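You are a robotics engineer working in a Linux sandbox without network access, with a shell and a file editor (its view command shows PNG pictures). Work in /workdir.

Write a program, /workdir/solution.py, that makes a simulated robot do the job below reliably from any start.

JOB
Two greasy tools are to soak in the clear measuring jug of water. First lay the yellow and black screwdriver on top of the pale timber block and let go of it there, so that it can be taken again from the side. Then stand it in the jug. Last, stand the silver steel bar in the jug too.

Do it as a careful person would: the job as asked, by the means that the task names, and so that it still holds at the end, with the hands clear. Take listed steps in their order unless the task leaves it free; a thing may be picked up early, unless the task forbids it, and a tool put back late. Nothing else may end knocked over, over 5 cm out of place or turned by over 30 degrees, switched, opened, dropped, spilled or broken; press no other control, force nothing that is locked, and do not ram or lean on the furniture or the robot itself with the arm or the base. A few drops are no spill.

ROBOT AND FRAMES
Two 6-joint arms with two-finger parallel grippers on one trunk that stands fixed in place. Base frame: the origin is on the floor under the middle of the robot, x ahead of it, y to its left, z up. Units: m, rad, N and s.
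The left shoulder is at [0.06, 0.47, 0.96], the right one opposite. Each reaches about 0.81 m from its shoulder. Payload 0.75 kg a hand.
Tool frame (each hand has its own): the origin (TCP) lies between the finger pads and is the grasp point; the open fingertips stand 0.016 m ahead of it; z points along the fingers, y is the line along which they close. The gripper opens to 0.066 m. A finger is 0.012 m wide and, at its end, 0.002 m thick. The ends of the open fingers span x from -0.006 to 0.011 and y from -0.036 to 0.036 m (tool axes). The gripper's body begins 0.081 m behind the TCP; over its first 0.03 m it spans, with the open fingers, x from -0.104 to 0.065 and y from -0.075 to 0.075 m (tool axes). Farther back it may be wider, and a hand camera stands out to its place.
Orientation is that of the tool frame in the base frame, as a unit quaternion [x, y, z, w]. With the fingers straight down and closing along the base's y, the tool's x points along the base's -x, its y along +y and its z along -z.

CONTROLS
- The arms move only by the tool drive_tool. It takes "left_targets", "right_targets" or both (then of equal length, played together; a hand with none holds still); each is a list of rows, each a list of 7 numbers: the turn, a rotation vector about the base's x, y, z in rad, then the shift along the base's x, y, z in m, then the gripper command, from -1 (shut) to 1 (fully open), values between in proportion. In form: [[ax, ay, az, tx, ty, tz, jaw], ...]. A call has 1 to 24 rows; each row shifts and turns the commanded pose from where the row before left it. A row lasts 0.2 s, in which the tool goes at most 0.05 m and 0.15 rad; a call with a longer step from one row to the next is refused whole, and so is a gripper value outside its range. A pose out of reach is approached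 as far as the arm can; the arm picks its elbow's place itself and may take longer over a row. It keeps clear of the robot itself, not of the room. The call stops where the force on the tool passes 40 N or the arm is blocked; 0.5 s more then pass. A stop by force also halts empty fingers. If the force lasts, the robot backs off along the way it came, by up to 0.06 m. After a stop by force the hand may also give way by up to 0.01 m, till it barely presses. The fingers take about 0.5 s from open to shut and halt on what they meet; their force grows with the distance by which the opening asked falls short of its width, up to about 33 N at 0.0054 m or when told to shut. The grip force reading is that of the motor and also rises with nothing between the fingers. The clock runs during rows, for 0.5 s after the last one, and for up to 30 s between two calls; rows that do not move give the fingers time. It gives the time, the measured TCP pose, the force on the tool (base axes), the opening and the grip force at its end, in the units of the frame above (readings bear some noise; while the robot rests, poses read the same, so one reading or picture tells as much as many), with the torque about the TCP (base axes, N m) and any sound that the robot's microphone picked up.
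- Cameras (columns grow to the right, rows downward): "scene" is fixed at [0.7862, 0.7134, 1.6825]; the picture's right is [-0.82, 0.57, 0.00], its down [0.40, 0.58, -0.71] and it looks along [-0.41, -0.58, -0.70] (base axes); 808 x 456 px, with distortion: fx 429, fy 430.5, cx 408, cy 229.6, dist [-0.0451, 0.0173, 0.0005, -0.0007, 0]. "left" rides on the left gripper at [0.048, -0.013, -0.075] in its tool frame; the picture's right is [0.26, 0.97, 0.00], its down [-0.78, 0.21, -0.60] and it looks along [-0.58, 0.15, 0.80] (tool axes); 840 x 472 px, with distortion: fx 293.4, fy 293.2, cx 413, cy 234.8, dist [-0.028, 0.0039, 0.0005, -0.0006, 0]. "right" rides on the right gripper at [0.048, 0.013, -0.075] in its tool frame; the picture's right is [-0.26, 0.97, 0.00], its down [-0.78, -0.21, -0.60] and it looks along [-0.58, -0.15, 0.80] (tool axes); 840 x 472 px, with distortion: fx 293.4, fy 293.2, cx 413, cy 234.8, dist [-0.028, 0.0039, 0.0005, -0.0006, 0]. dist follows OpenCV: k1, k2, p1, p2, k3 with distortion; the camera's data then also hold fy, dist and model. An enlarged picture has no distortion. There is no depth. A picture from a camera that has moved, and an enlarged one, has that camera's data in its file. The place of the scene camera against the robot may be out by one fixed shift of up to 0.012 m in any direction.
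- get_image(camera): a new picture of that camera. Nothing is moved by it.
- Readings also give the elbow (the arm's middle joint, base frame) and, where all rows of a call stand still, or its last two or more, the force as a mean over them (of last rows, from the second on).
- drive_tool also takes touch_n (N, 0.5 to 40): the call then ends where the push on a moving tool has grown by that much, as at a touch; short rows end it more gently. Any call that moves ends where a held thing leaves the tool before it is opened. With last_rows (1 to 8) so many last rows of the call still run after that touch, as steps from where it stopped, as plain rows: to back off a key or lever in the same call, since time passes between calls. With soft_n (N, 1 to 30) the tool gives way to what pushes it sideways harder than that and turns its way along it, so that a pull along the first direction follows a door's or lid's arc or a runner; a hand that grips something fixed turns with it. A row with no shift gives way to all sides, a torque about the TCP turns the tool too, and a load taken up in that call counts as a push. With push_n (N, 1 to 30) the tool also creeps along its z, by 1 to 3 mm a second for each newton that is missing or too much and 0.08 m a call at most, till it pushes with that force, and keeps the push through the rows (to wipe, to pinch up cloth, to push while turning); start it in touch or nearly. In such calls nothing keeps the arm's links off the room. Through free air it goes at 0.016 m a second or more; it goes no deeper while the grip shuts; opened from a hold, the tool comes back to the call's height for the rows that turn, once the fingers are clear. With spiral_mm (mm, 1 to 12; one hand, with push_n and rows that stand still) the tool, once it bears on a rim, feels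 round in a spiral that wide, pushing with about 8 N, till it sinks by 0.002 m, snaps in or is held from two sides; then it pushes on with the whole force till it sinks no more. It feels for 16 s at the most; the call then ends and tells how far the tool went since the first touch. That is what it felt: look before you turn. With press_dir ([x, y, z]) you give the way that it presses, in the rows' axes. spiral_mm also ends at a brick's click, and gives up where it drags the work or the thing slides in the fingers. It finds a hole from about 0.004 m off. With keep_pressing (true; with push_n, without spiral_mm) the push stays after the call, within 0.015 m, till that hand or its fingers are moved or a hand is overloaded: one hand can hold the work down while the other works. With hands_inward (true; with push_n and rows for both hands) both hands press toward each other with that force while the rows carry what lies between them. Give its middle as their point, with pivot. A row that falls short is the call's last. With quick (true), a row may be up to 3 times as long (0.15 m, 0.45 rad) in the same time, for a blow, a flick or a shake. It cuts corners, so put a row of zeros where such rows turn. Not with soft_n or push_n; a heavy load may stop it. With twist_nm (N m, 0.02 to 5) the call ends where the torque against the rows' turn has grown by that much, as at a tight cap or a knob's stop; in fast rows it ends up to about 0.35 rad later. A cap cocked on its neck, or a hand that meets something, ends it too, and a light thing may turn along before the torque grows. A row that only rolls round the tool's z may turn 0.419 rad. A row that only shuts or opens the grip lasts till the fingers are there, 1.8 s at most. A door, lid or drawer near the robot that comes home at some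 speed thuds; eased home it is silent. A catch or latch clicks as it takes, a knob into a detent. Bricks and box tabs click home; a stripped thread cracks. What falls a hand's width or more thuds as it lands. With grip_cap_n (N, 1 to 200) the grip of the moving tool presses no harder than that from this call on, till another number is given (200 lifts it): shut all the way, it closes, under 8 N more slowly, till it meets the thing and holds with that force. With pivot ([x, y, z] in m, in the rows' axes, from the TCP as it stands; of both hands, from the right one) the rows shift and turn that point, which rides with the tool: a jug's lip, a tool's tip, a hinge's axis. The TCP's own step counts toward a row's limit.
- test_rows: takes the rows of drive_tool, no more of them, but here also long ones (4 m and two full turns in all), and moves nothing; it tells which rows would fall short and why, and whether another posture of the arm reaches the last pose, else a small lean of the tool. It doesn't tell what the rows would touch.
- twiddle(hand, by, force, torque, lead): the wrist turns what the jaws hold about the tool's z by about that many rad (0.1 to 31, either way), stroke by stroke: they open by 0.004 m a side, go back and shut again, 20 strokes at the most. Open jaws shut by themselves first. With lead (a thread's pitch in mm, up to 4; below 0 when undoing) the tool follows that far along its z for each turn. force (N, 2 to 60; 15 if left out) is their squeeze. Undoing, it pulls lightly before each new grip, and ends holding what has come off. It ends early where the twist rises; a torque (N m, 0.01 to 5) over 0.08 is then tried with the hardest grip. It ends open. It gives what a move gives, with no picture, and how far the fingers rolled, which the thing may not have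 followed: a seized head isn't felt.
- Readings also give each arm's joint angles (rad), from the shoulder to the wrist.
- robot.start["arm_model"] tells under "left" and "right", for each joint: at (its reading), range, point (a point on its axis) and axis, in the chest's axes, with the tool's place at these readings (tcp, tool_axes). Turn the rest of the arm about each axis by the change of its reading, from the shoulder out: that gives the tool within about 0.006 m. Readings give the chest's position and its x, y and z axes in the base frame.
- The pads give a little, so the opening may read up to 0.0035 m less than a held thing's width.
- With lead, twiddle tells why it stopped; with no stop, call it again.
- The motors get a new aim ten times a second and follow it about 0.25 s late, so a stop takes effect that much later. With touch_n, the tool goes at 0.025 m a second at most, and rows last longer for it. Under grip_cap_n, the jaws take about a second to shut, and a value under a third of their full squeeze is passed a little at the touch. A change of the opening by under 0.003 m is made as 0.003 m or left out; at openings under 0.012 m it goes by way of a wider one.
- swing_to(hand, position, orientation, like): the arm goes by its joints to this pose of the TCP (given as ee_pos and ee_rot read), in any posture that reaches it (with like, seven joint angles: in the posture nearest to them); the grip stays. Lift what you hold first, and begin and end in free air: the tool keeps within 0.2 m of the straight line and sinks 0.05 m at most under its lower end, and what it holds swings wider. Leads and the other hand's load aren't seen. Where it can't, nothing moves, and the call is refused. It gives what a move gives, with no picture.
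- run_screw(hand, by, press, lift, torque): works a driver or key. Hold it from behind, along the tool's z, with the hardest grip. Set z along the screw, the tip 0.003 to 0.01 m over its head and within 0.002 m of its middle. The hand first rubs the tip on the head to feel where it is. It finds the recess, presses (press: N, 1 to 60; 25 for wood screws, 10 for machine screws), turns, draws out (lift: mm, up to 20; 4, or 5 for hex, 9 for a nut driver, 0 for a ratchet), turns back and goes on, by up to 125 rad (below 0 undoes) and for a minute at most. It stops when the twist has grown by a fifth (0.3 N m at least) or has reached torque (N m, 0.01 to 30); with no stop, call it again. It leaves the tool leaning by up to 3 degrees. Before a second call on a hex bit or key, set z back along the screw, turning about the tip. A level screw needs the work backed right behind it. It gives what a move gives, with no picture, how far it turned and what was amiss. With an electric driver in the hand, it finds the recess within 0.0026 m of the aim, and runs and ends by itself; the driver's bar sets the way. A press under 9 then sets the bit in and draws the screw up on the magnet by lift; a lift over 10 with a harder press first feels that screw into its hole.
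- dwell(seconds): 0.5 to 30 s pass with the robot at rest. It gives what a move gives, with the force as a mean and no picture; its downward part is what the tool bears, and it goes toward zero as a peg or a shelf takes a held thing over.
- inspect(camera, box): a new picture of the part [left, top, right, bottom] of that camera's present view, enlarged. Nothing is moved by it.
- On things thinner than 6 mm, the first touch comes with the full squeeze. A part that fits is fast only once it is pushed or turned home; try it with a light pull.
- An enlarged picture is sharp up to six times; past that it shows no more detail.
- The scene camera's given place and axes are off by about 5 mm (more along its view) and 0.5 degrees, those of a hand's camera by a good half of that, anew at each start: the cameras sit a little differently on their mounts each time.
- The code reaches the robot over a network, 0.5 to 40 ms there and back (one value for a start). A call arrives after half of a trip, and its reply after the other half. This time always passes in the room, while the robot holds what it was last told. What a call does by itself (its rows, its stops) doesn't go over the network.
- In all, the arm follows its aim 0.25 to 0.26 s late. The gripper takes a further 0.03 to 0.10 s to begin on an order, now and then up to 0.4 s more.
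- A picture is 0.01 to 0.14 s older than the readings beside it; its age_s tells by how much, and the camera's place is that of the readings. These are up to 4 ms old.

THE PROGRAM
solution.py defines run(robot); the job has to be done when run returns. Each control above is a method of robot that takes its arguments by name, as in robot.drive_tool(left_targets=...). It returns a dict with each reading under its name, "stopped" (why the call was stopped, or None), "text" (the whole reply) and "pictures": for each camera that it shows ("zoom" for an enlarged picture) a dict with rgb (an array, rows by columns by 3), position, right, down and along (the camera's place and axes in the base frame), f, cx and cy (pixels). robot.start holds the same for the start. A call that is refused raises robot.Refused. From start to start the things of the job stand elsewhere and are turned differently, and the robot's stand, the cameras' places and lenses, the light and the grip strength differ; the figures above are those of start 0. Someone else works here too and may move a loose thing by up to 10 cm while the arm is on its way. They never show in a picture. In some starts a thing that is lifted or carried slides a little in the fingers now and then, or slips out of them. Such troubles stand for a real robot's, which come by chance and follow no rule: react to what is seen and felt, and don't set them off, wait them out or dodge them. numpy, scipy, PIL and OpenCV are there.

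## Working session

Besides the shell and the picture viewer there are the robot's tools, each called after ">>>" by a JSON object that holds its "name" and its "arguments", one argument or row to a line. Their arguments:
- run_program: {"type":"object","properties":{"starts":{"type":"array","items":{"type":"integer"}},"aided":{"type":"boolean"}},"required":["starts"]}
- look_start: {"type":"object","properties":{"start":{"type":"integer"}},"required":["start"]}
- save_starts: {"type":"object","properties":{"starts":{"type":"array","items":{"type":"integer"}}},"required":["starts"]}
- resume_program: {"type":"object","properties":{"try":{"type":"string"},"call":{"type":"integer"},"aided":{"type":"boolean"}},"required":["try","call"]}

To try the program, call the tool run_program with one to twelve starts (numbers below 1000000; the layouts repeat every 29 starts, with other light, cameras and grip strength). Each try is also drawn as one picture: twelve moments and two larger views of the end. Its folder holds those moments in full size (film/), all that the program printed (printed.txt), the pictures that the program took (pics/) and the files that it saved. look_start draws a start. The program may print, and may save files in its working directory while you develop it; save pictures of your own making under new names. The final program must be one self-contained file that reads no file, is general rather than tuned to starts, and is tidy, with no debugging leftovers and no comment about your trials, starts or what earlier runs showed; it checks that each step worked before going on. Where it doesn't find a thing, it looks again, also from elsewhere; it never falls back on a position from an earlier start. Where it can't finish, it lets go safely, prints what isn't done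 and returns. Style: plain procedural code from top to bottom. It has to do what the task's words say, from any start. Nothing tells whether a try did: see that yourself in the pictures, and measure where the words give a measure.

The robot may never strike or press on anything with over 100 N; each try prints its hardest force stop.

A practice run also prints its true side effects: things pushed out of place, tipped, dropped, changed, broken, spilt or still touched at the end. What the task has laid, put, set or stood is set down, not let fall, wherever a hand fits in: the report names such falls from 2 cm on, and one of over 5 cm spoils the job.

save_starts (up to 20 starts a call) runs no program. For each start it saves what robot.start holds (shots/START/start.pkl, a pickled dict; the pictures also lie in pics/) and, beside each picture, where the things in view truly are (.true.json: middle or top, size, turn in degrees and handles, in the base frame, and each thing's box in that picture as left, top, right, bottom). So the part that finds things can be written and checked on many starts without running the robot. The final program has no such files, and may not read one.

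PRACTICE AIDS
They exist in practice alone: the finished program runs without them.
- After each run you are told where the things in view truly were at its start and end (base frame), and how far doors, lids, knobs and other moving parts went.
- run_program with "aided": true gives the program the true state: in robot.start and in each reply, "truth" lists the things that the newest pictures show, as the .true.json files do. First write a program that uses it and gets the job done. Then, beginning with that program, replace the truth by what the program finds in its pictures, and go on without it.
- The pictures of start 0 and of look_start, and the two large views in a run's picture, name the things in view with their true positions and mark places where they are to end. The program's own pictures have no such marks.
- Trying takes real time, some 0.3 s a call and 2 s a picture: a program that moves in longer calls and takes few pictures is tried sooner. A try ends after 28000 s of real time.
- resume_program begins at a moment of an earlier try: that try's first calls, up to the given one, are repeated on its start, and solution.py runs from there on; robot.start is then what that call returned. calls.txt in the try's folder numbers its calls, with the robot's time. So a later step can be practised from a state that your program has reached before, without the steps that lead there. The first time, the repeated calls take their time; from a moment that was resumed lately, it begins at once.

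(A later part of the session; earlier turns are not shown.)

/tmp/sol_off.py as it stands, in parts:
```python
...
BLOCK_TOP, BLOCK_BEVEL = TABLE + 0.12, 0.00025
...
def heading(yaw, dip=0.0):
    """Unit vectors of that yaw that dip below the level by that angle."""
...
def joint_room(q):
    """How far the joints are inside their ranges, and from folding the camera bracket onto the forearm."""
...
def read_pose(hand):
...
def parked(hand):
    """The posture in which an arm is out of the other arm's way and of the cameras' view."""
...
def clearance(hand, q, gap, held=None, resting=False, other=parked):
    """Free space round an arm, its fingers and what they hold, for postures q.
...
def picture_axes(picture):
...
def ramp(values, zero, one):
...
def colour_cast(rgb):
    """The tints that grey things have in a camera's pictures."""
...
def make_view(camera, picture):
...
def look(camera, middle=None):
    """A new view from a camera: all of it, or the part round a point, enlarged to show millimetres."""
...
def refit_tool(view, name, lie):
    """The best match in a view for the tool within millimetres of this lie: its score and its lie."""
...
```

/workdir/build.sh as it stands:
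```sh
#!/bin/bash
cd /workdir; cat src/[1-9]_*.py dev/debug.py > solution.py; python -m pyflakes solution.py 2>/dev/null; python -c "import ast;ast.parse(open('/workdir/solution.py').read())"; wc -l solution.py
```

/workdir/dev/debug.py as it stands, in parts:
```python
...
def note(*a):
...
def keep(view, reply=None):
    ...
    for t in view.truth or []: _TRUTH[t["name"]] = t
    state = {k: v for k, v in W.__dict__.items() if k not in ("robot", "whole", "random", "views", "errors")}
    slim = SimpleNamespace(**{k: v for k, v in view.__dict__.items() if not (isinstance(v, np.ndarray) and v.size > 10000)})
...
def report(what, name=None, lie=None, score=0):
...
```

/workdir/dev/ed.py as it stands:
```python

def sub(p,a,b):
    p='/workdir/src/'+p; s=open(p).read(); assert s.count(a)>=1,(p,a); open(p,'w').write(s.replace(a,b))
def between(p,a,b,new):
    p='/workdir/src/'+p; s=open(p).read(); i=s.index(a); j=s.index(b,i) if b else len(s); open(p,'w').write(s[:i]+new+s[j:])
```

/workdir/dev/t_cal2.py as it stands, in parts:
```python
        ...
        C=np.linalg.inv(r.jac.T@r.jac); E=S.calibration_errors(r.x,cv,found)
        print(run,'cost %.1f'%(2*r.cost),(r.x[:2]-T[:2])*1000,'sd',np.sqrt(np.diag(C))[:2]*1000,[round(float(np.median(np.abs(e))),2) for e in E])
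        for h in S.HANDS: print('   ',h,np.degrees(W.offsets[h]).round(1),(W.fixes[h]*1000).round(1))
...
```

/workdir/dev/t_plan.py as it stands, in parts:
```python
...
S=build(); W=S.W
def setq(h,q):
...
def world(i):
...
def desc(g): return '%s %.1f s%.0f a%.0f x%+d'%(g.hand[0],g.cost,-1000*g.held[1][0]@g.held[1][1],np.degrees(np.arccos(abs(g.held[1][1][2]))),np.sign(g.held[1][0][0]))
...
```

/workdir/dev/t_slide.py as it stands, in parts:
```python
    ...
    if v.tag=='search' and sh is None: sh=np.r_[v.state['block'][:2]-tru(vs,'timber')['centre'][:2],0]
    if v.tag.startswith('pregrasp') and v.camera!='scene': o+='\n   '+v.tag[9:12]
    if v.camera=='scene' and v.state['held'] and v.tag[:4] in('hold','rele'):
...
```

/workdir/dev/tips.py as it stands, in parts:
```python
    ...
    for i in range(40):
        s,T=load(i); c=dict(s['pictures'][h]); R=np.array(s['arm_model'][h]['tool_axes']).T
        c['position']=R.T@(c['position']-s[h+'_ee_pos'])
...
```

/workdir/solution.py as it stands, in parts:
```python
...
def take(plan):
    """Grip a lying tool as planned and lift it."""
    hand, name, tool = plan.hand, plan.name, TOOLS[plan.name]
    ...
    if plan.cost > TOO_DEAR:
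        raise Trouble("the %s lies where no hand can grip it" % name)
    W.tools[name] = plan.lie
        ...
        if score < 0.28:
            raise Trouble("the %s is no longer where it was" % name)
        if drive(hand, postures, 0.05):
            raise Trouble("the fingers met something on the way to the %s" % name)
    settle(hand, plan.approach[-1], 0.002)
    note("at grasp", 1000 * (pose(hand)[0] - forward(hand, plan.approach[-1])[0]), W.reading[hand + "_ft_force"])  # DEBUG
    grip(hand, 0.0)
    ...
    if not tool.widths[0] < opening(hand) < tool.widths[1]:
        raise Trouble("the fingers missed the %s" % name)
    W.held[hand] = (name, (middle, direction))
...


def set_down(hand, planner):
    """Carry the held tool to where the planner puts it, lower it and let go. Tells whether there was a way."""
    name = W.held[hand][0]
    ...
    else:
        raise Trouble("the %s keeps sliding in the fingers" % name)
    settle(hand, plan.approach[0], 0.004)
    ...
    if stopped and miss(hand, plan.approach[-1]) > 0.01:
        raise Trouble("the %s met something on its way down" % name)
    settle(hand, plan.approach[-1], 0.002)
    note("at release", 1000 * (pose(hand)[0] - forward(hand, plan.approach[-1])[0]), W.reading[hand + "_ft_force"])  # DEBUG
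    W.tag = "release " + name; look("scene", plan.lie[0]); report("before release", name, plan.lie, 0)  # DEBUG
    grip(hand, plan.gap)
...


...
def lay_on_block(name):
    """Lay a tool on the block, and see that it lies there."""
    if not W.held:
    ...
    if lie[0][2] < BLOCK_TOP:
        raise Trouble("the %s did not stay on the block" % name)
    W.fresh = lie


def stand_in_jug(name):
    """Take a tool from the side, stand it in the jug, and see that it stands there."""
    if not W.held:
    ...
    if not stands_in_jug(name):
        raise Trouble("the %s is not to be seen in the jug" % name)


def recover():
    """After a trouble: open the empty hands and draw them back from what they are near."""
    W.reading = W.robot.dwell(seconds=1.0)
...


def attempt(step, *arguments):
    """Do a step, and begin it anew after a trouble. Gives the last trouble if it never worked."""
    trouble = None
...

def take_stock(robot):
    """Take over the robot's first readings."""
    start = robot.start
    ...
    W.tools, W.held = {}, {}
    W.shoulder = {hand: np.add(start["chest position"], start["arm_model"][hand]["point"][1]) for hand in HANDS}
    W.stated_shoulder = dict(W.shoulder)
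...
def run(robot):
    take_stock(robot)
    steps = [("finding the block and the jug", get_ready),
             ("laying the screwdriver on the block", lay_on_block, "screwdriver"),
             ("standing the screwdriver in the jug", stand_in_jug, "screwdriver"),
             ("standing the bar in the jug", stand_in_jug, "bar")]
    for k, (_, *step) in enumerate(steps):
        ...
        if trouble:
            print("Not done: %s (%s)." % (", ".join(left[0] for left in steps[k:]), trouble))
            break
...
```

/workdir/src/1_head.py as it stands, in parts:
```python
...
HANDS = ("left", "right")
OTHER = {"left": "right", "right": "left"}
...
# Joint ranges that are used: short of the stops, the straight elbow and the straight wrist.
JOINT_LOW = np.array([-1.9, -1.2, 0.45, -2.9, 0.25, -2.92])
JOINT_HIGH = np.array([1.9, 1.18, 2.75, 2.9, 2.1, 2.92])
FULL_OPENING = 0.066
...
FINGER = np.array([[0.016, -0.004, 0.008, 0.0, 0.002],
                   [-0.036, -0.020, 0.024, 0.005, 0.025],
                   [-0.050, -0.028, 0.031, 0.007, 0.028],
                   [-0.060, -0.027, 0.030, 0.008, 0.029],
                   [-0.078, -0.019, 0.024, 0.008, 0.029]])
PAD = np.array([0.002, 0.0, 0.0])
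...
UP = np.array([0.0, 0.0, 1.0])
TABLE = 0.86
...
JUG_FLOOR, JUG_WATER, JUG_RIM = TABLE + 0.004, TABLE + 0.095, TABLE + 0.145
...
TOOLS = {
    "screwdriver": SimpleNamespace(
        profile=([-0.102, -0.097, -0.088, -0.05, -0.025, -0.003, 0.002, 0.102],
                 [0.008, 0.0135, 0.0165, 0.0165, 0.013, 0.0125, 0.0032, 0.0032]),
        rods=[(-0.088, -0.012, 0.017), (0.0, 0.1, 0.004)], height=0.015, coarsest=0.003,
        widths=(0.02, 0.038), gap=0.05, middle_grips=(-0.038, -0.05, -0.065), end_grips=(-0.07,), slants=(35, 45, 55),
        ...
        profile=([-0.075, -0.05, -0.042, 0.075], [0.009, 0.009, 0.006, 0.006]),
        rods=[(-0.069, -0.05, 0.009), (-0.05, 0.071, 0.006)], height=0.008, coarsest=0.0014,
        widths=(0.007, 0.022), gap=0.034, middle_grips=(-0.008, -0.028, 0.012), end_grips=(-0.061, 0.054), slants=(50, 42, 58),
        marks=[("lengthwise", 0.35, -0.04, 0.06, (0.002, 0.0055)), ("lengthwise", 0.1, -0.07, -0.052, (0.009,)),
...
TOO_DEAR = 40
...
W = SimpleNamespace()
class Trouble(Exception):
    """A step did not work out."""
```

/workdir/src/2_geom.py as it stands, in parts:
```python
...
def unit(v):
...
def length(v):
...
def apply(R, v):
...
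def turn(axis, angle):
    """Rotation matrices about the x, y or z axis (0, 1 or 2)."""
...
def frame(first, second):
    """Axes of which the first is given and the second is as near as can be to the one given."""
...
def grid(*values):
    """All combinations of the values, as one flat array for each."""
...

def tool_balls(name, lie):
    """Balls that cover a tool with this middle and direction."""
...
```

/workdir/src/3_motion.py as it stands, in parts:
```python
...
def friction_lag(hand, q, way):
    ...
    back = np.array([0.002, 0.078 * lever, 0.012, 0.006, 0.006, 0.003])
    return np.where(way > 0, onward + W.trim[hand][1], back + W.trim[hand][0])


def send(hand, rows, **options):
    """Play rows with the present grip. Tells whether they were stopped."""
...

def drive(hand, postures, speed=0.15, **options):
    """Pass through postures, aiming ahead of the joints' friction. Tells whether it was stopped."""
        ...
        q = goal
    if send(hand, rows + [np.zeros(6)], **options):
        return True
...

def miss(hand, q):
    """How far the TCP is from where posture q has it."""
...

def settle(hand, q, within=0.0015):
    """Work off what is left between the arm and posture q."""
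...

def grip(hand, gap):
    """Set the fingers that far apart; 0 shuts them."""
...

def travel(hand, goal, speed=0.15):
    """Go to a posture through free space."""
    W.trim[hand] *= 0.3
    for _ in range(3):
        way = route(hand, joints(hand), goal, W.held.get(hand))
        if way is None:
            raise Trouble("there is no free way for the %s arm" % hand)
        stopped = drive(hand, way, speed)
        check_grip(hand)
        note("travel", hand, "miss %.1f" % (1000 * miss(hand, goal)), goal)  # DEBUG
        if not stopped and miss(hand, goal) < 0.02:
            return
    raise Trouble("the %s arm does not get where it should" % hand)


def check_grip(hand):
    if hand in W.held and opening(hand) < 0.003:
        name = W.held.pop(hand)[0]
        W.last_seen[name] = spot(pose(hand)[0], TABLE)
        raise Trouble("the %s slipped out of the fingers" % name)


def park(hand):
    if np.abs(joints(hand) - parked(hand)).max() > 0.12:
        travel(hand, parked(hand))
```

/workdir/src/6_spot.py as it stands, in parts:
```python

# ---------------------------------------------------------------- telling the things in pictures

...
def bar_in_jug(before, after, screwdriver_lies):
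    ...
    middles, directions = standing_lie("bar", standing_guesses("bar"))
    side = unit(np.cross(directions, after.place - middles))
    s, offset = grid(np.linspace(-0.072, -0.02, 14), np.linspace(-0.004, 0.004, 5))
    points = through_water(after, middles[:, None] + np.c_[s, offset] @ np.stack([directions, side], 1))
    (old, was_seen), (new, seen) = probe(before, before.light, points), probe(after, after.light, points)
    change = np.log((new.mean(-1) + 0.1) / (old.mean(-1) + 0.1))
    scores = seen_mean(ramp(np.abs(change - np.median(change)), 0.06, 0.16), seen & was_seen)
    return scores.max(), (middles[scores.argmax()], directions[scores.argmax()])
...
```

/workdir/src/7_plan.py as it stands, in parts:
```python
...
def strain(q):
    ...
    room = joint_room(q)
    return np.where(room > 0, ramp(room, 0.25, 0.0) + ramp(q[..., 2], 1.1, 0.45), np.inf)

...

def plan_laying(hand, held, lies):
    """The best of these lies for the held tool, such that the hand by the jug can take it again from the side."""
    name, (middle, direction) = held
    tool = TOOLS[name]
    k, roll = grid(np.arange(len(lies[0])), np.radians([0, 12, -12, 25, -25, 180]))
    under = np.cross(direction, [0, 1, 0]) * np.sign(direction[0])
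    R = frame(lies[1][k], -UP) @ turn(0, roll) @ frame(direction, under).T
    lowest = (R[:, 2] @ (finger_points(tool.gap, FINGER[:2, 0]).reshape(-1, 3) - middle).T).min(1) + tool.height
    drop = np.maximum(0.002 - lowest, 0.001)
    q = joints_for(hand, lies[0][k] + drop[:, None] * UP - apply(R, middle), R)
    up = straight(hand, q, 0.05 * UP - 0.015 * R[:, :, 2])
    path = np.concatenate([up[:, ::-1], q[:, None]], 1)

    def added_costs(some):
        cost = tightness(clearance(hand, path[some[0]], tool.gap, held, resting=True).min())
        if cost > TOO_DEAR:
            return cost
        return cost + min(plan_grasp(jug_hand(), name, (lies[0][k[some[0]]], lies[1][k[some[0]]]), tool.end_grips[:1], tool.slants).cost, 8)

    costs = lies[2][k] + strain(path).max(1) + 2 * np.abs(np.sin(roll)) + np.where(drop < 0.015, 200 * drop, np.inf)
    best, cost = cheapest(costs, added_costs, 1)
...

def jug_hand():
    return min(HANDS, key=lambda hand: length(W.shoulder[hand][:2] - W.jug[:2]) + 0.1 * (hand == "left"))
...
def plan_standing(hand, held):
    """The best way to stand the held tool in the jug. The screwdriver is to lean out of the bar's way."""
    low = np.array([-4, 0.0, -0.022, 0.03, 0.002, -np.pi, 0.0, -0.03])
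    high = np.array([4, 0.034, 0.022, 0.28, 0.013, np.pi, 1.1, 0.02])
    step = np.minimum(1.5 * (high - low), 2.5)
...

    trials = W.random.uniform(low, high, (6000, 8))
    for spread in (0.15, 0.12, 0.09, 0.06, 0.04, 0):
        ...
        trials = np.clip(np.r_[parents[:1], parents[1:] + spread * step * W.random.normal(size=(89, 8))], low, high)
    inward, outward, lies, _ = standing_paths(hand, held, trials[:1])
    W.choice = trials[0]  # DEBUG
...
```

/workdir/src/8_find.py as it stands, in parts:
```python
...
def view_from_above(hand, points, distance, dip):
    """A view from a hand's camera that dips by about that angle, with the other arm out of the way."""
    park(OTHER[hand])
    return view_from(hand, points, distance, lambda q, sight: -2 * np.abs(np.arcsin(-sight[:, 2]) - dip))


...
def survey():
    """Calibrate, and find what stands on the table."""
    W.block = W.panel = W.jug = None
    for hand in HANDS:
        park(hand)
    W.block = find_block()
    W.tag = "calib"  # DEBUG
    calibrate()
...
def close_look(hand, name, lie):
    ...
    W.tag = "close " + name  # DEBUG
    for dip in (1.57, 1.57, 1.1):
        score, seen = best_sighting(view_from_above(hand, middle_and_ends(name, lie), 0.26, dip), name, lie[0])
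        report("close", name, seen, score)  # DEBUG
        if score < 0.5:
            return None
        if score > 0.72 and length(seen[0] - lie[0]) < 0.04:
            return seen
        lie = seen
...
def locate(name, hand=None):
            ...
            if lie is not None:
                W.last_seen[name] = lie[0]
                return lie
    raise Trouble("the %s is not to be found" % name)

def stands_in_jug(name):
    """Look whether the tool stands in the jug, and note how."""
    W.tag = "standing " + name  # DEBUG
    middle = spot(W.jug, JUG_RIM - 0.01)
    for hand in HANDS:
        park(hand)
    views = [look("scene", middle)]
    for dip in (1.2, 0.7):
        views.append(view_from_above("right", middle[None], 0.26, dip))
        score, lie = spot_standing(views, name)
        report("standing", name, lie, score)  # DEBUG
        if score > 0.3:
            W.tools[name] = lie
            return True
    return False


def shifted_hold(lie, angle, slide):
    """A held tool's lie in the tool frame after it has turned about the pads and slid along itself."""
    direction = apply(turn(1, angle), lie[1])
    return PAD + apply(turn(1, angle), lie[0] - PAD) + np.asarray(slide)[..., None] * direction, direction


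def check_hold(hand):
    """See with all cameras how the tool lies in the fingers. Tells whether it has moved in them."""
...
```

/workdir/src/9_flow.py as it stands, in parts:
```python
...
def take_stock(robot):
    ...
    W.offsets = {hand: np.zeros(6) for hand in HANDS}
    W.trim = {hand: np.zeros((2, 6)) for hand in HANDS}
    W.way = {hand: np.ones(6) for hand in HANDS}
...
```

```bash
cd /workdir/dev && cat > /tmp/e4.py <<'EOF'
from ed import *
sub('1_head.py','JOINT_LOW = np.array([-1.9, -1.2, 0.45,','JOINT_LOW = np.array([-1.9, -1.2, 0.52,')
between('3_motion.py','def send(','def drive(','''def anchor(hand):
    """Give an arm a known aim where it stands, since rows count from the aim."""
    lag = np.mean([friction_lag(hand, joints(hand), way) for way in (1, -1)], 0)
    for aim in (read_joints(hand) - lag, read_joints(hand)):
        p, R, _ = forward(hand, aim)
        W.aim[hand] = aim
        try:
            W.reading = W.robot.swing_to(hand=hand, position=(p - W.shoulder[hand] + W.stated_shoulder[hand]).tolist(),
                                         orientation=Rotation.from_matrix(R).as_quat().tolist(), like=np.insert(aim, 2, 0).tolist())
            return
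        except W.robot.Refused:
            note("anchor refused", hand)  # DEBUG
            continue


def send(hand, rows):
    """Play rows with the present grip. Tells whether they were stopped."""
    jaw = 2 * W.gap[hand] / FULL_OPENING - 1
    for first in range(0, len(rows), 24):
        targets = [[*map(float, row), float(jaw)] for row in rows[first:first + 24]]
        W.reading = W.robot.drive_tool(**{hand + "_targets": targets})
        if W.reading["stopped"]:
            note("STOP", hand, W.reading["stopped"][:200], pose(hand)[0], W.reading[hand + "_ft_force"])  # DEBUG
            for each in HANDS:
                anchor(each)
            return True
    return False


''')
sub('3_motion.py','def drive(hand, postures, speed=0.15, **options):','def drive(hand, postures, speed):')
sub('3_motion.py','send(hand, rows + [np.zeros(6)], **options)','send(hand, rows + [np.zeros(6)])')
between('3_motion.py','    if send(hand, rows + [np.zeros(6)]):','def miss(','''    stopped = send(hand, rows + [np.zeros(6)])
    check_grip()
    return stopped


''')
between('3_motion.py','def settle(','def grip(','''def settle(hand, q, within):
    """Work off what is left between the arm and posture q, in free air."""
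    for _ in range(4):
        note("  settle", 1000 * (pose(hand)[0] - forward(hand, q)[0]).round(4), "dq", (1000 * (joints(hand) - q)).round(), "way", W.way[hand], "trim", (1000 * W.trim[hand]).round().ravel())  # DEBUG
        if miss(hand, q) < within:
            return
        W.trim[hand] = np.clip(W.trim[hand] + 0.5 * (joints(hand) - q), -0.015, 0.015)
        drive(hand, [q], 0.04)


''')
sub('3_motion.py','np.where(way > 0, onward + W.trim[hand][1], back + W.trim[hand][0])','np.where(way > 0, onward, back) + W.trim[hand]')
sub('9_flow.py','np.zeros((2, 6))','np.zeros(6)')
between('3_motion.py','def travel(','def park(','''def travel(hand, goal, speed=0.15):
    """Go to a posture through free space."""
    W.trim[hand] = np.zeros(6)
    for _ in range(3):
        way = route(hand, joints(hand), goal, W.held.get(hand))
        if way is None:
            raise Trouble("there is no free way for the %s arm" % hand)
        stopped = drive(hand, way, speed)
        note("travel", hand, "miss %.1f" % (1000 * miss(hand, goal)), goal)  # DEBUG
        if not stopped and miss(hand, goal) < 0.015:
            return
        anchor(hand)
    raise Trouble("the %s arm does not get where it should" % hand)


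def check_grip():
    """See that what is held is still between the fingers."""
    for hand in W.held:
        if opening(hand) < 0.003:
            name = W.held.pop(hand)[0]
            W.last_seen[name] = spot(pose(hand)[0], TABLE)
            raise Trouble("the %s slipped out of the fingers" % name)


''')
sub('8_find.py','''    park(OTHER[hand])
    check_grip(hand)
''','''    park(OTHER[hand])
''')
between('8_find.py','def stands_in_jug(','def shifted_hold(','''def stands_in_jug(name):
    """Look whether the tool stands in the jug, and note how."""
    W.tag = "standing " + name  # DEBUG
    middle = spot(W.jug, JUG_RIM - 0.01)
    for hand in HANDS:
        park(hand)
    views = [look("scene", middle), view_from_above(jug_hand(), middle[None], 0.26, 1.1)]
    place = spot_jug(views, W.jug)
    if place is not None:
        W.jug[:2] = place[:2]
    score, lie = screwdriver_in_jug(views)
    report("standing", "screwdriver", lie, score)  # DEBUG
    if name == "screwdriver":
        W.jug_view = views[0]
    else:
        score, lie = bar_in_jug(W.jug_view, views[0], [lie, W.tools["screwdriver"]])
        report("standing", name, lie, score)  # DEBUG
    if score > TOOLS[name].least_in_jug:
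        W.tools[name] = lie
    return score > TOOLS[name].least_in_jug


''')
between('8_find.py','def shifted_hold(','def check_hold(','')
sub('2_geom.py','def tool_balls(','''def shifted_hold(lie, angle, slide=0.0):
    """A held tool's lie in the tool frame after it has turned about the pads and slid along itself."""
    direction = apply(turn(1, angle), lie[1])
    return PAD + apply(turn(1, angle), lie[0] - PAD) + np.asarray(slide)[..., None] * direction, direction


def tool_balls(''')
sub('1_head.py','coarsest=0.003,','coarsest=0.003, least_in_jug=0.42,')
sub('1_head.py','coarsest=0.0014,','coarsest=0.0014, least_in_jug=0.5,')
sub('6_spot.py','''    side = unit(np.cross(directions, after.place - middles))
''','''    side = np.cross(directions, unit(after.place - middles))
''')
sub('6_spot.py','np.stack([directions, side], 1))','np.stack([directions, unit(side)], 1))')
sub('6_spot.py','0.06, 0.16), seen & was_seen)','0.06, 0.16), seen & was_seen) * ramp(length(side), -0.6, 0.4)')
between('7_plan.py','def plan_laying(','    def added_costs(some):\n        cost = tightness','''def plan_laying(hand, held, lies):
    """The best of these lies for the held tool, such that the hand by the jug can take it again from the side."""
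    name, tool = held[0], TOOLS[held[0]]
    # A tool that has sagged in the fingers is set down far end first, which turns it back.
    onward = np.sign(held[1][0] @ held[1][1])
    sag = max(np.radians(tool.slants[0]) - np.arccos(abs(held[1][1][2])), 0)
    middle, direction = shifted_hold(held[1], sag * onward * np.sign(held[1][1][0]))
    held = (name, (middle, direction))
    k, roll = grid(np.arange(len(lies[0])), np.radians([0, 12, -12, 25, -25, 180]))
    under = np.cross(direction, [0, 1, 0]) * np.sign(direction[0])
    R = frame(lies[1][k], -UP) @ turn(0, roll) @ frame(direction, under).T
    lowest = (R[:, 2] @ (finger_points(tool.gap, FINGER[:2, 0]).reshape(-1, 3) - middle).T).min(1) + tool.height
    drop = np.maximum(0.002 - lowest, 0.001)
    q = joints_for(hand, lies[0][k] + drop[:, None] * UP - apply(R, middle), R)
    lever = abs(middle @ direction) + tool.profile[0][-1]
    arc = [straight(hand, q, lever * ((1 - np.cos(a)) * onward * lies[1][k] + np.sin(a) * UP), 1) for a in np.linspace(sag, 0, 4)]
    up, down = (straight(hand, start, 0.05 * UP - 0.015 * R[:, :, 2], 3) for start in (q, arc[0][:, 0]))
    path = np.concatenate([down[:, ::-1], *arc], 1)

''')
sub('7_plan.py','costs = lies[2][k] + strain(path).max(1)','costs = lies[2][k] + strain(np.concatenate([path, up], 1)).max(1)')
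sub('7_plan.py','0.03, 0.002, -np.pi','0.03, 0.004, -np.pi')
sub('7_plan.py','0.28, 0.013, np.pi','0.28, 0.014, np.pi')
between('7_plan.py','    trials = W.random.uniform(low, high, (6000, 8))','    inward, outward, lies, _ =','''    for count in (6000, 15000):
        trials = W.random.uniform(low, high, (count, 8))
        for spread in (0.15, 0.12, 0.09, 0.06, 0.04, 0):
            totals = costs_of(trials)
            cost, parents = totals.min(), trials[np.argsort(totals)[np.arange(90) ** 2 // 1500]]
            trials = np.clip(np.r_[parents[:1], parents[1:] + spread * step * W.random.normal(size=(89, 8))], low, high)
        if cost < TOO_DEAR:
            break
''')
sub('7_plan.py','ramp(q[..., 2], 1.1, 0.45)','ramp(q[..., 2], 1.1, 0.5)')
EOF
PYTHONPATH=. python /tmp/e4.py; sed -i 's/end_grips=(-0.061, 0.054)/end_grips=(-0.061,)/' ../src/1_head.py; (python t_plan.py 'range(0,29,2)' > /tmp/p0.txt &  python t_plan.py 'range(1,29,2)' > /tmp/p1.txt; wait); sort -n /tmp/p0.txt /tmp/p1.txt
```

```text
 0 r0.65 top l 0.0 s-36 a90 x-1 lay 0.4   0 0s | r 2.3 s-74 a45 x+1 2.2 to -82 sl9 dr4 sw-15 po20 q3 1.05 | r 5.3 s-70 a58 x+1 3.0 to -17 sl8 dr10 sw-11 po15 q3 0.99 1s 4s
 1 r0.61 top l 0.0 s-40 a90 x+1 lay 1.5  20 0s | r 2.0 s-74 a45 x+1 1.7 to -82 sl9 dr4 sw-16 po16 q3 1.19 | r 3.1 s-70 a50 x+1 3.1 to -10 sl8 dr6 sw2 po19 q3 1.02 1s 7s
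 2 r0.61 top l 0.0 s-36 a90 x-1 lay 2.1  50 1s | r 2.3 s-74 a45 x+1 1.8 to -81 sl9 dr4 sw5 po21 q3 1.20 | r 5.3 s-66 a58 x-1 3.3 to -53 sl12 dr9 sw-31 po20 q3 1.18 1s 8s
 3 r0.61 top l 1.4 s-69 a75 x+1 lay 2.0 160 0s | r 2.0 s-74 a45 x+1 1.7 to -82 sl9 dr4 sw-4 po12 q3 1.21 | r 59.9 s-71 a58 x+1 3.1 to -11 sl10 dr10 sw-2 po10 q3 1.12 1s 5s
 4 r0.62 top l 0.0 s-36 a90 x-1 lay 2.0 160 0s | r 2.0 s-71 a45 x-1 1.8 to  84 sl9 dr4 sw-12 po32 q3 1.17 | l inf s-67 a50 x-1 45.3 to  42 sl2 dr12 sw-32 po26 q3 0.92 1s 4s
 5 r0.61 top l 0.0 s-36 a90 x-1 lay 1.8 170 0s | r 2.0 s-74 a45 x+1 1.9 to  78 sl9 dr7 sw-13 po14 q3 1.15 | r 3.3 s-70 a50 x+1 3.0 to   5 sl8 dr5 sw-5 po22 q3 1.00 1s 6s
 6 r0.58 top l 0.2 s-36 a90 x-1 lay 0.5  10 0s | r 1.8 s-74 a45 x+1 1.7 to -80 sl9 dr4 sw9 po14 q3 1.39 | r 3.0 s-67 a50 x-1 3.3 to  27 sl8 dr6 sw30 po22 q3 1.25 1s 7s
 7 r0.48 top l 0.0 s-36 a90 x-1 lay 0.3  10 0s | r 1.7 s-74 a35 x+1 1.6 to  72 sl8 dr4 sw33 po7 q3 1.11 | r 3.2 s-68 a58 x+1 3.3 to   1 sl6 dr12 sw1 po17 q3 1.48 1s 9s
 8 r0.66 top l 0.0 s-36 a90 x-1 lay 0.5 170 0s | r 2.3 s-74 a55 x+1 1.8 to -82 sl9 dr4 sw-9 po11 q3 1.09 | r 3.2 s-68 a58 x+1 3.2 to -47 sl12 dr12 sw-21 po15 q3 0.97 0s 5s
 9 r0.56 top l 0.0 s-36 a90 x-1 lay 3.5 160 1s | r 1.9 s-71 a55 x-1 1.7 to  53 sl9 dr4 sw-28 po5 q3 1.14 | r 5.5 s-68 a58 x-1 2.9 to -25 sl7 dr9 sw-36 po24 q3 1.37 1s 3s
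10 r0.60 top l 0.0 s-36 a90 x-1 lay 2.3 160 0s | r 1.9 s-71 a45 x-1 1.7 to  84 sl7 dr4 sw-32 po12 q3 1.12 | r 3.9 s-65 a58 x-1 3.0 to  33 sl8 dr9 sw24 po23 q3 1.21 1s 5s
11 r0.63 top l 0.0 s-36 a90 x-1 lay 2.7  60 1s | r 2.8 s-78 a45 x+1 1.7 to -84 sl8 dr4 sw6 po12 q3 1.11 | r 2.8 s-70 a50 x+1 2.8 to  73 sl8 dr14 sw-2 po16 q3 1.12 0s 8s
12 r0.64 top l 0.0 s-40 a90 x+1 lay 2.2 160 0s | r 2.1 s-71 a55 x-1 1.8 to -81 sl10 dr4 sw-27 po17 q3 1.14 | l inf s-67 a50 x-1 5.0 to 174 sl13 dr14 sw-21 po13 q3 0.88 0s 3s
13 r0.62 top l 0.3 s-35 a75 x-1 lay 2.3  20 0s | r 2.0 s-71 a45 x-1 1.8 to -81 sl9 dr4 sw18 po18 q3 1.12 | r 3.1 s-68 a42 x-1 3.6 to  37 sl11 dr12 sw30 po20 q3 0.92 1s 6s
14 r0.63 top l 0.0 s-36 a90 x-1 lay 0.4  10 0s | r 2.5 s-74 a45 x+1 1.8 to  83 sl9 dr4 sw-1 po11 q3 1.12 | r 66.9 s-70 a58 x+1 3.2 to  57 sl12 dr12 sw35 po25 q3 1.06 0s 6s
15 r0.60 top l 0.0 s-40 a90 x+1 lay 2.5  60 1s | r 2.2 s-74 a35 x+1 2.0 to -85 sl10 dr4 sw-7 po19 q3 1.09 | r 57.7 s-71 a58 x+1 3.1 to -20 sl6 dr11 sw-15 po20 q3 1.12 1s 6s
16 r0.65 top l 0.3 s-40 a90 x+1 lay 1.1 170 0s | r 2.3 s-71 a55 x-1 1.8 to  81 sl9 dr4 sw-9 po21 q3 1.17 | r 3.5 s-65 a58 x-1 3.3 to -14 sl10 dr13 sw-24 po22 q3 0.98 1s 3s
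17 r0.68 top l 0.0 s-36 a90 x-1 lay 4.7  60 0s | r 2.7 s-77 a55 x+1 1.8 to  84 sl7 dr4 sw-11 po18 q3 1.16 | r 4.2 s-65 a58 x-1 3.4 to  18 sl10 dr14 sw20 po16 q3 0.79 0s 7s
18 r0.72 top l 0.0 s-40 a90 x+1 lay 3.3  10 0s | r 3.1 s-71 a55 x-1 2.8 to  90 sl6 dr7 sw-9 po24 q3 0.86 | r 6.3 s-68 a58 x+1 5.4 to 160 sl16 dr14 sw20 po12 q3 0.97 0s 6s
19 r0.67 top l 1.2 s-31 a60 x-1 lay 0.3   0 0s | r 2.3 s-71 a55 x-1 1.9 to -83 sl8 dr4 sw6 po16 q3 1.12 | l inf s-67 a50 x-1 6.8 to 126 sl9 dr14 sw10 po17 q3 0.61 1s 3s
20 r0.59 top l 0.0 s-36 a90 x-1 lay 1.2  10 0s | r 2.1 s-74 a35 x+1 1.8 to -85 sl9 dr4 sw-6 po13 q3 1.15 | r 3.2 s-68 a58 x+1 3.0 to -10 sl8 dr12 sw-4 po21 q3 1.30 1s 7s
21 r0.60 top l 0.0 s-40 a90 x+1 lay 1.5 170 0s | r 1.9 s-71 a45 x-1 1.7 to -82 sl9 dr4 sw14 po22 q3 1.27 | r 3.1 s-70 a50 x+1 3.2 to  -3 sl10 dr12 sw9 po20 q3 1.12 0s 6s
22 r0.66 top l 0.0 s-36 a90 x-1 lay 1.0 170 0s | r 2.2 s-71 a55 x-1 1.9 to -82 sl8 dr4 sw12 po19 q3 1.26 | r 6.8 s-71 a58 x+1 2.8 to -25 sl8 dr13 sw-22 po35 q3 0.87 0s 2s
23 r0.67 top l 0.0 s-36 a90 x-1 lay 4.2 120 1s | r 2.4 s-74 a55 x+1 2.0 to -83 sl9 dr4 sw-16 po15 q3 1.10 | r 3.3 s-65 a58 x-1 3.4 to -37 sl11 dr13 sw-22 po14 q3 0.82 0s 6s
24 r0.70 top l 0.8 s-39 a75 x-1 lay 1.3 160 0s | r 2.8 s-74 a55 x+1 2.3 to -86 sl9 dr4 sw-9 po19 q3 0.87 | r 4.5 s-70 a50 x+1 3.9 to 105 sl11 dr14 sw11 po16 q3 0.72 0s 5s
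25 r0.70 top l 0.0 s-36 a90 x-1 lay 0.7 170 0s | r 2.8 s-74 a55 x+1 2.4 to -85 sl8 dr4 sw12 po37 q3 1.00 | l inf s-67 a50 x-1 4.0 to 112 sl13 dr14 sw13 po9 q3 0.85 0s 3s
26 r0.57 top l 0.8 s-34 a75 x-1 lay 0.5  10 0s | r 2.2 s-74 a35 x+1 1.7 to -83 sl10 dr4 sw5 po12 q3 1.14 | r 68.1 s-70 a58 x+1 2.8 to  26 sl8 dr14 sw24 po12 q3 1.26 1s 5s
27 r0.73 top l 0.0 s-36 a90 x-1 lay 5.8 120 0s | r 3.5 s-71 a55 x-1 3.3 to-100 sl6 dr7 sw9 po19 q3 0.76 | r 76.6 s-66 a58 x-1 5.7 to 117 sl16 dr13 sw-8 po14 q3 0.79 0s 3s
28 r0.61 top l 0.0 s-36 a90 x-1 lay 0.8  20 0s | r 2.5 s-74 a35 x+1 2.1 to  86 sl8 dr4 sw-6 po21 q3 1.13 | r 2.5 s-70 a50 x+1 2.6 to  26 sl11 dr11 sw30 po27 q3 1.00 1s 8s
```

```bash
cd /workdir && cat > src/9_flow.py <<'EOF'


# ---------------------------------------------------------------- taking and setting down


def check_still_there(hand, name, lie):
    """See that the tool still lies where the hand is about to grip it."""
    W.tag = "pregrasp " + name  # DEBUG
    score, seen = refit_tool(look(hand), name, lie)
    report("pregrasp", name, seen, score)  # DEBUG
    # A tool that was missed here and then found at the same place only shows poorly from this side.
    if score < min([0.3] + [0.6 * poor for place, poor in W.missed if length(place - lie[0]) < 0.005]):
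        W.missed.append((lie[0], score))
        raise Trouble("the %s is no longer where it was" % name)


def take(plan):
    """Grip a lying tool as planned and lift it."""
    hand, name, tool = plan.hand, plan.name, TOOLS[plan.name]
    note("take", hand, name, "cost %.1f" % plan.cost, plan.held[1])  # DEBUG
    if plan.cost > TOO_DEAR:
        raise Trouble("the %s lies where no hand can grip it" % name)
    park(OTHER[hand])
    travel(hand, plan.approach[0])
    grip(hand, tool.gap)
    for postures in (plan.approach[1:3], plan.approach[3:]):
        check_still_there(hand, name, plan.lie)
        if drive(hand, postures, 0.05):
            raise Trouble("the fingers met something on the way to the %s" % name)
        settle(hand, postures[-1], 0.0025)
    note("at grasp", 1000 * (pose(hand)[0] - forward(hand, plan.approach[-1])[0]), W.reading[hand + "_ft_force"])  # DEBUG
    if miss(hand, plan.approach[-1]) > 0.007:
        raise Trouble("the fingers do not get round the %s" % name)
    grip(hand, 0.0)
    p, R = pose(hand)
    middle, direction = (plan.lie[0] - p) @ R * [1, 0, 1], unit(plan.lie[1] @ R * [1, 0, 1])
    note("gripped", opening(hand), middle, direction, W.reading[hand + "_ft_force"])  # DEBUG
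    if not tool.widths[0] < opening(hand) < tool.widths[1]:
        raise Trouble("the fingers missed the %s" % name)
    W.held[hand] = (name, (middle, direction))
    del W.tools[name]
    drive(hand, plan.lift, 0.04)
    check_hold(hand)


def lower(hand, postures):
    """Go down through the postures; after a stop near the end, go on toward an end that is a little higher."""
    for short in (0.0, 0.004, 0.008):
        passed = np.argmin(miss(hand, postures)) + 1
        end = straight(hand, postures[-1], short * UP)[-1]
        drive(hand, [*postures[passed:-1], end], 0.045)
        if miss(hand, end) < 0.009:
            return
        if miss(hand, end) > 0.07:
            break
    drive(hand, postures[np.argmin(miss(hand, postures))::-1], 0.05)
    raise Trouble("the %s met something on its way down" % W.held[hand][0])


def set_down(planner):
    """Carry the held tool to where the planner puts it, lower it and let go. Tells whether there was a way."""
    hand, (name, _) = next(iter(W.held.items()))
    for _ in range(5):
        plan = planner(hand, W.held[hand])
        note("set_down", name, "cost %.1f" % plan.cost, plan.lie, getattr(W, "choice", ""))  # DEBUG
        if plan.cost > TOO_DEAR:
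            return False
        park(OTHER[hand])
        travel(hand, plan.approach[0], 0.08)
        settle(hand, plan.approach[0], 0.005)
        if not (check_hold(hand) | check_places()):
            break
    else:
        raise Trouble("the %s keeps sliding in the fingers" % name)
    lower(hand, plan.approach)
    note("at release", 1000 * (pose(hand)[0] - forward(hand, plan.approach[-1])[0]), W.reading[hand + "_ft_force"])  # DEBUG
    W.tag = "release " + name; look("scene", plan.lie[0]); report("before release", name, plan.lie, 0)  # DEBUG
    del W.held[hand]
    W.tools[name], W.last_seen[name] = plan.lie, plan.lie[0]
    grip(hand, plan.gap)
    drive(hand, plan.retreat, 0.05)
    return True


def lay_aside():
    """Lay the held tool where it is best taken anew."""
    if not set_down(plan_laying_aside):
        raise Trouble("there is no place to lay the tool down")


# ---------------------------------------------------------------- the steps of the job


def lay_on_block(name):
    """Lay a tool on the block, and see that it lies there."""
    for _ in range(3):
        if not W.held:
            take(plan_top_grasp(name, locate(name)))
        if set_down(lambda hand, held: plan_laying(hand, held, block_lies(name))):
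            W.fresh = locate(name, jug_hand())
            if W.fresh[0][2] < BLOCK_TOP:
                raise Trouble("the %s did not stay on the block" % name)
            return
        lay_aside()
    raise Trouble("no grip brings the %s onto the block" % name)


def stand_in_jug(name):
    """Take a tool from the side, stand it in the jug, and see that it stands there."""
    if not W.held and length(W.last_seen[name][:2] - W.jug[:2]) < 0.1 and stands_in_jug(name):
        return
    for _ in range(4):
        if not W.held:
            lie, W.fresh = W.fresh or locate(name, jug_hand()), None
            plan = plan_side_grasp(name, lie)
            if plan.cost > TOO_DEAR:
                take(plan_top_grasp(name, lie))
                lay_aside()
                continue
            take(plan)
        if set_down(plan_standing):
            if not stands_in_jug(name):
                raise Trouble("the %s is not to be seen in the jug" % name)
            return
        lay_aside()
    raise Trouble("no grip brings the %s into the jug" % name)


def clear_hands():
    """Lay down what is still held, and take both arms out of the way."""
    if W.held:
        lay_aside()
    for hand in HANDS:
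        park(hand)


def recover():
    """After a trouble: open the empty hands, draw back from what is near, and see how a held tool lies."""
    W.fresh = None
    W.reading = W.robot.dwell(seconds=0.5)
    check_grip()
    for hand in HANDS:
        if hand not in W.held:
            grip(hand, min(max(opening(hand), W.gap[hand]) + 0.014, FULL_OPENING))
        if clearance(hand, joints(hand), opening(hand), W.held.get(hand)) < 0.015:
            away = straight(hand, joints(hand), 0.02 * UP - 0.05 * pose(hand)[1][:, 2])
            drive(hand, away[joint_room(away) > -0.1], 0.05)
    for hand in list(W.held):
        check_hold(hand)


def attempt(step, *arguments):
    """Do a step, and begin it anew after a trouble. Gives the last trouble if it never worked."""
    trouble = None
    for _ in range(8):
        try:
            if trouble:
                recover()
            step(*arguments)
            return None
        except (Trouble, W.robot.Refused) as caught:
            trouble = caught
            note("TROUBLE", caught)  # DEBUG
            print("trouble:", str(caught)[:80])  # DEBUG
    return trouble


def take_stock(robot):
    """Take over the robot's first readings."""
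    start = robot.start
    W.__dict__.clear()
    W.robot, W.reading, W.random = robot, start, np.random.default_rng(0)
    W.block = W.panel = W.jug = W.jug_view = W.fresh = None
    W.tools, W.held, W.missed = {}, {}, []
    W.shoulder = {hand: np.add(start["chest position"], start["arm_model"][hand]["point"][1]) for hand in HANDS}
    W.stated_shoulder = dict(W.shoulder)
    W.last_seen = {name: spot(W.shoulder[hand] * 0.6, TABLE) + 0.4 * heading(0.0) for name, hand in zip(TOOLS, HANDS)}
    W.offsets = {hand: np.zeros(6) for hand in HANDS}
    W.trim = {hand: np.zeros(6) for hand in HANDS}
    W.way = {hand: np.ones(6) for hand in HANDS}
    W.aim = {hand: read_joints(hand) for hand in HANDS}
    W.gap = {hand: FULL_OPENING for hand in HANDS}
    W.fixes = {camera: np.zeros(6) for camera in HANDS + ("scene",)}
    W.mount, W.cast = {}, {}
    for camera in W.fixes:
        p, R = read_pose(camera) if camera in HANDS else (np.zeros(3), np.eye(3))
        picture = start["pictures"][camera]
        W.mount[camera] = (R.T @ (picture["position"] - p), R.T @ picture_axes(picture))
        W.cast[camera] = colour_cast(np.asarray(picture["rgb"]))
    W.whole = {camera: make_view(camera, start["pictures"][camera]) for camera in W.fixes}


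def run(robot):
    take_stock(robot)
    steps = [("finding the block and the jug", survey),
             ("laying the screwdriver on the block", lay_on_block, "screwdriver"),
             ("standing the screwdriver in the jug", stand_in_jug, "screwdriver"),
             ("standing the bar in the jug", stand_in_jug, "bar")]
    for k, (_, *step) in enumerate(steps):
        trouble = attempt(*step)
        if trouble:
            print("Not done: %s (%s)." % (", ".join(left[0] for left in steps[k:]), trouble))
            break
    trouble = attempt(clear_hands)
    if trouble:
        print("Not done: clearing the hands (%s)." % trouble)
EOF
cd dev && cat > /tmp/e5.py <<'EOF'
from ed import *
sub('8_find.py','''    W.block = W.panel = W.jug = None
    for hand in HANDS:
        park(hand)
''','''    W.block = W.panel = W.jug = None
    for hand in HANDS:
        anchor(hand)
        park(hand)
''')
sub('8_find.py','''                W.last_seen[name] = lie[0]
''','''                W.tools[name], W.last_seen[name] = lie, lie[0]
''')
sub('7_plan.py','def jug_hand():','''def plan_laying_aside(hand, held):
    """The best way to lay the held tool on the table, or else on the block."""
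    on_table = plan_laying(hand, held, table_lies(held[0], pose(hand)[0]))
    on_block = plan_laying(hand, held, block_lies(held[0]))
    return on_table if on_table.cost < on_block.cost + 2 else on_block


def jug_hand():''')
sub('8_find.py','''        if score < 0.5:
            return None
        if score > 0.72 and length(seen[0] - lie[0]) < 0.04:
''','''        if score < 0.5:
            return None
        if score > least and length(seen[0] - lie[0]) < within:
''')
sub('8_find.py','for dip in (1.57, 1.57, 1.1):','for dip, least, within in ((1.57, 0.72, 0.04), (1.57, 0.72, 0.04), (1.1, 0.62, 0.008)):')
EOF
PYTHONPATH=. python /tmp/e5.py
cat > t_plan3.py <<'EOF'
from t_plan import *
for i in eval(sys.argv[1]):
    sd,bar=world(i); t=time.time()
    g=S.plan_top_grasp('bar',bar); setq(g.hand,g.lift[-1]); l=S.plan_laying_aside(g.hand,g.held); setq(g.hand,S.parked(g.hand)); t1=time.time()-t
    g2=S.plan_side_grasp('bar',l.lie)
    print(i,desc(g),'lay %.1f'%l.cost,l.lie[0]-bar[0],'%.0f'%np.degrees(np.arccos(l.lie[1]@bar[1])),'%.0fs'%t1,desc(g2),flush=True)
    for ang in (-20,-50,-75,20):
        held=('bar',S.shifted_hold(g2.held[1],np.radians(ang)*np.sign(g2.held[1][1][0]))); t=time.time(); setq('right',g2.lift[-1])
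        l=S.plan_laying_aside('right',held); print('   ',ang,'lay %.1f z%.2f %.0fs'%(l.cost,l.lie[0][2],time.time()-t),'stand %.1f'%S.plan_standing('right',held).cost,end='')
    print()
EOF
(python t_plan3.py '(3,4,12,14,15)' > /tmp/p0.txt &  python t_plan3.py '(19,25,26,27)' > /tmp/p1.txt; wait); cat /tmp/p0.txt /tmp/p1.txt
```

```text
3 r 0.2 s-6 a90 x-1 lay 0.9 [0.098 0.006 0.   ] 155 0s r 1.0 s-70 a50 x+1
    -20 lay 0.9 z0.87 0s stand 2.2    -50 lay 3.3 z0.99 3s stand 5.3    -75 lay inf z0.99 0s stand 1.5    20 lay 1.1 z0.87 0s stand 2.5
4 r 1.4 s13 a75 x-1 lay 1.1 [-0.063 -0.     0.   ] 101 1s r 1.1 s-70 a50 x+1
    -20 lay 1.0 z0.87 0s stand 2.5    -50 lay 3.1 z0.99 3s stand 6.0    -75 lay inf z0.99 0s stand 1.6    20 lay 1.2 z0.87 0s stand 2.3
12 r 0.2 s-10 a90 x+1 lay 0.4 [0.009 0.053 0.   ] 120 1s r 1.3 s-68 a58 x+1
    -20 lay 0.6 z0.87 0s stand 2.2    -50 lay 0.6 z0.87 0s stand 5.0    -75 lay inf z0.99 0s stand 2.6    20 lay 0.7 z0.87 1s stand 3.8
14 r 0.2 s-10 a90 x+1 lay 0.5 [0.059 0.055 0.   ] 153 1s r 1.1 s-65 a58 x-1
    -20 lay 0.4 z0.87 0s stand 2.0    -50 lay 0.4 z0.87 0s stand 4.7    -75 lay inf z0.99 0s stand 1.8    20 lay 0.6 z0.87 1s stand 2.3
15 r 0.2 s-6 a90 x-1 lay 0.9 [0.056 0.001 0.   ] 168 0s r 1.0 s-70 a50 x+1
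    -20 lay 1.0 z0.87 1s stand 2.0    -50 lay 4.2 z0.99 3s stand 4.7    -75 lay inf z0.99 0s stand 1.4    20 lay 1.2 z0.87 0s stand 2.2
19 r 0.6 s10 a90 x-1 lay 0.9 [-0.01  -0.003  0.   ] 76 0s r 1.7 s-68 a58 x+1
    -20 lay 0.6 z0.87 0s stand 3.2    -50 lay 0.6 z0.87 0s stand 6.8    -75 lay inf z0.99 0s stand 3.4    20 lay 0.8 z0.87 0s stand 4.1
25 r 0.2 s-10 a90 x+1 lay 0.6 [0.009 0.104 0.   ] 158 1s r 2.7 s-68 a58 x+1
    -20 lay 0.6 z0.87 1s stand 3.6    -50 lay 0.6 z0.87 0s stand 46.1    -75 lay inf z0.99 0s stand 4.7    20 lay 0.7 z0.87 1s stand 4.1
26 r 0.2 s-10 a90 x+1 lay 0.6 [0.058 0.106 0.   ] 103 0s r 0.9 s-70 a50 x+1
    -20 lay 0.5 z0.87 0s stand 1.5    -50 lay 3.7 z0.99 2s stand 3.5    -75 lay inf z0.99 0s stand 1.5    20 lay 0.7 z0.87 0s stand 2.3
27 r 0.2 s-6 a90 x-1 lay 1.5 [0.052 0.056 0.   ] 110 1s r 4.1 s-70 a50 x+1
    -20 lay 1.5 z0.87 0s stand 6.0    -50 lay 3.4 z0.99 2s stand inf    -75 lay inf z0.99 0s stand 5.6    20 lay 1.7 z0.87 0s stand 4.8
```

```bash
cd /workdir/dev && cat > /tmp/e6.py <<'EOF'
from ed import *
between('7_plan.py','    name, tool = held[0], TOOLS[held[0]]','    lowest = (R[:, 2] @ (finger_points(tool.gap, FINGER[:2, 0])','''    name, (middle, direction) = held
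    tool = TOOLS[name]
    across = np.cross(direction, [0, 1, 0])
    onward, under = np.copysign(1, direction[2]), np.copysign(1, (middle - PAD + [0, 0, 0.006]) @ across)
    # A tool that has sagged in the fingers is set down far end first, which turns it back.
    sag = max(np.radians(tool.slants[0]) - np.arcsin(under * across[2]), 0)
    middle, direction = shifted_hold(held[1], sag * onward * under)
    held = (name, (middle, direction))
    k, roll = grid(np.arange(len(lies[0])), np.radians([0, 12, -12, 25, -25]))
    R = frame(lies[1][k], -UP) @ turn(0, roll) @ frame(direction, under * np.cross(direction, [0, 1, 0])).T
''')
sub('7_plan.py','np.arcsin(under * across[2])','np.arctan2(under * across[2], abs(direction[2]))')
sub('7_plan.py','lever = abs(middle @ direction) + tool.profile[0][-1]','lever = onward * middle @ direction + tool.profile[0][-1]')
EOF
PYTHONPATH=. python /tmp/e6.py; sed -i 's/"robot", "whole", "random", "views", "errors"/"robot", "whole", "random", "views", "errors", "jug_view"/' debug.py; (python t_plan3.py '(3,4)' > /tmp/p0.txt &  python t_plan3.py '(25,27)' > /tmp/p1.txt; wait); cat /tmp/p0.txt /tmp/p1.txt; cd ..; ./build.sh
```

```text
3 r 0.2 s-6 a90 x-1 lay 0.9 [0.098 0.006 0.   ] 155 0s r 1.0 s-70 a50 x+1
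    -20 lay 0.9 z0.87 0s stand 2.2    -50 lay 0.9 z0.87 0s stand 5.3    -75 lay 0.9 z0.87 0s stand 1.5    20 lay 1.1 z0.87 0s stand 2.5
4 r 1.4 s13 a75 x-1 lay 1.1 [-0.063 -0.     0.   ] 101 1s r 1.1 s-70 a50 x+1
    -20 lay 1.0 z0.87 0s stand 2.5    -50 lay 1.0 z0.87 0s stand 6.0    -75 lay 1.0 z0.87 0s stand 1.6    20 lay 1.2 z0.87 0s stand 2.3
25 r 0.2 s-10 a90 x+1 lay 0.6 [0.009 0.104 0.   ] 158 1s r 2.7 s-68 a58 x+1
    -20 lay 0.6 z0.87 1s stand 3.6    -50 lay 0.6 z0.87 0s stand 46.1    -75 lay 0.6 z0.87 0s stand 4.7    20 lay 0.7 z0.87 1s stand 4.1
27 r 0.2 s-6 a90 x-1 lay 1.5 [0.052 0.056 0.   ] 110 1s r 4.1 s-70 a50 x+1
    -20 lay 1.5 z0.87 0s stand 6.0    -50 lay 1.5 z0.87 0s stand inf    -75 lay 1.5 z0.87 0s stand 5.6    20 lay 1.7 z0.87 0s stand 4.8
1676 solution.py
```

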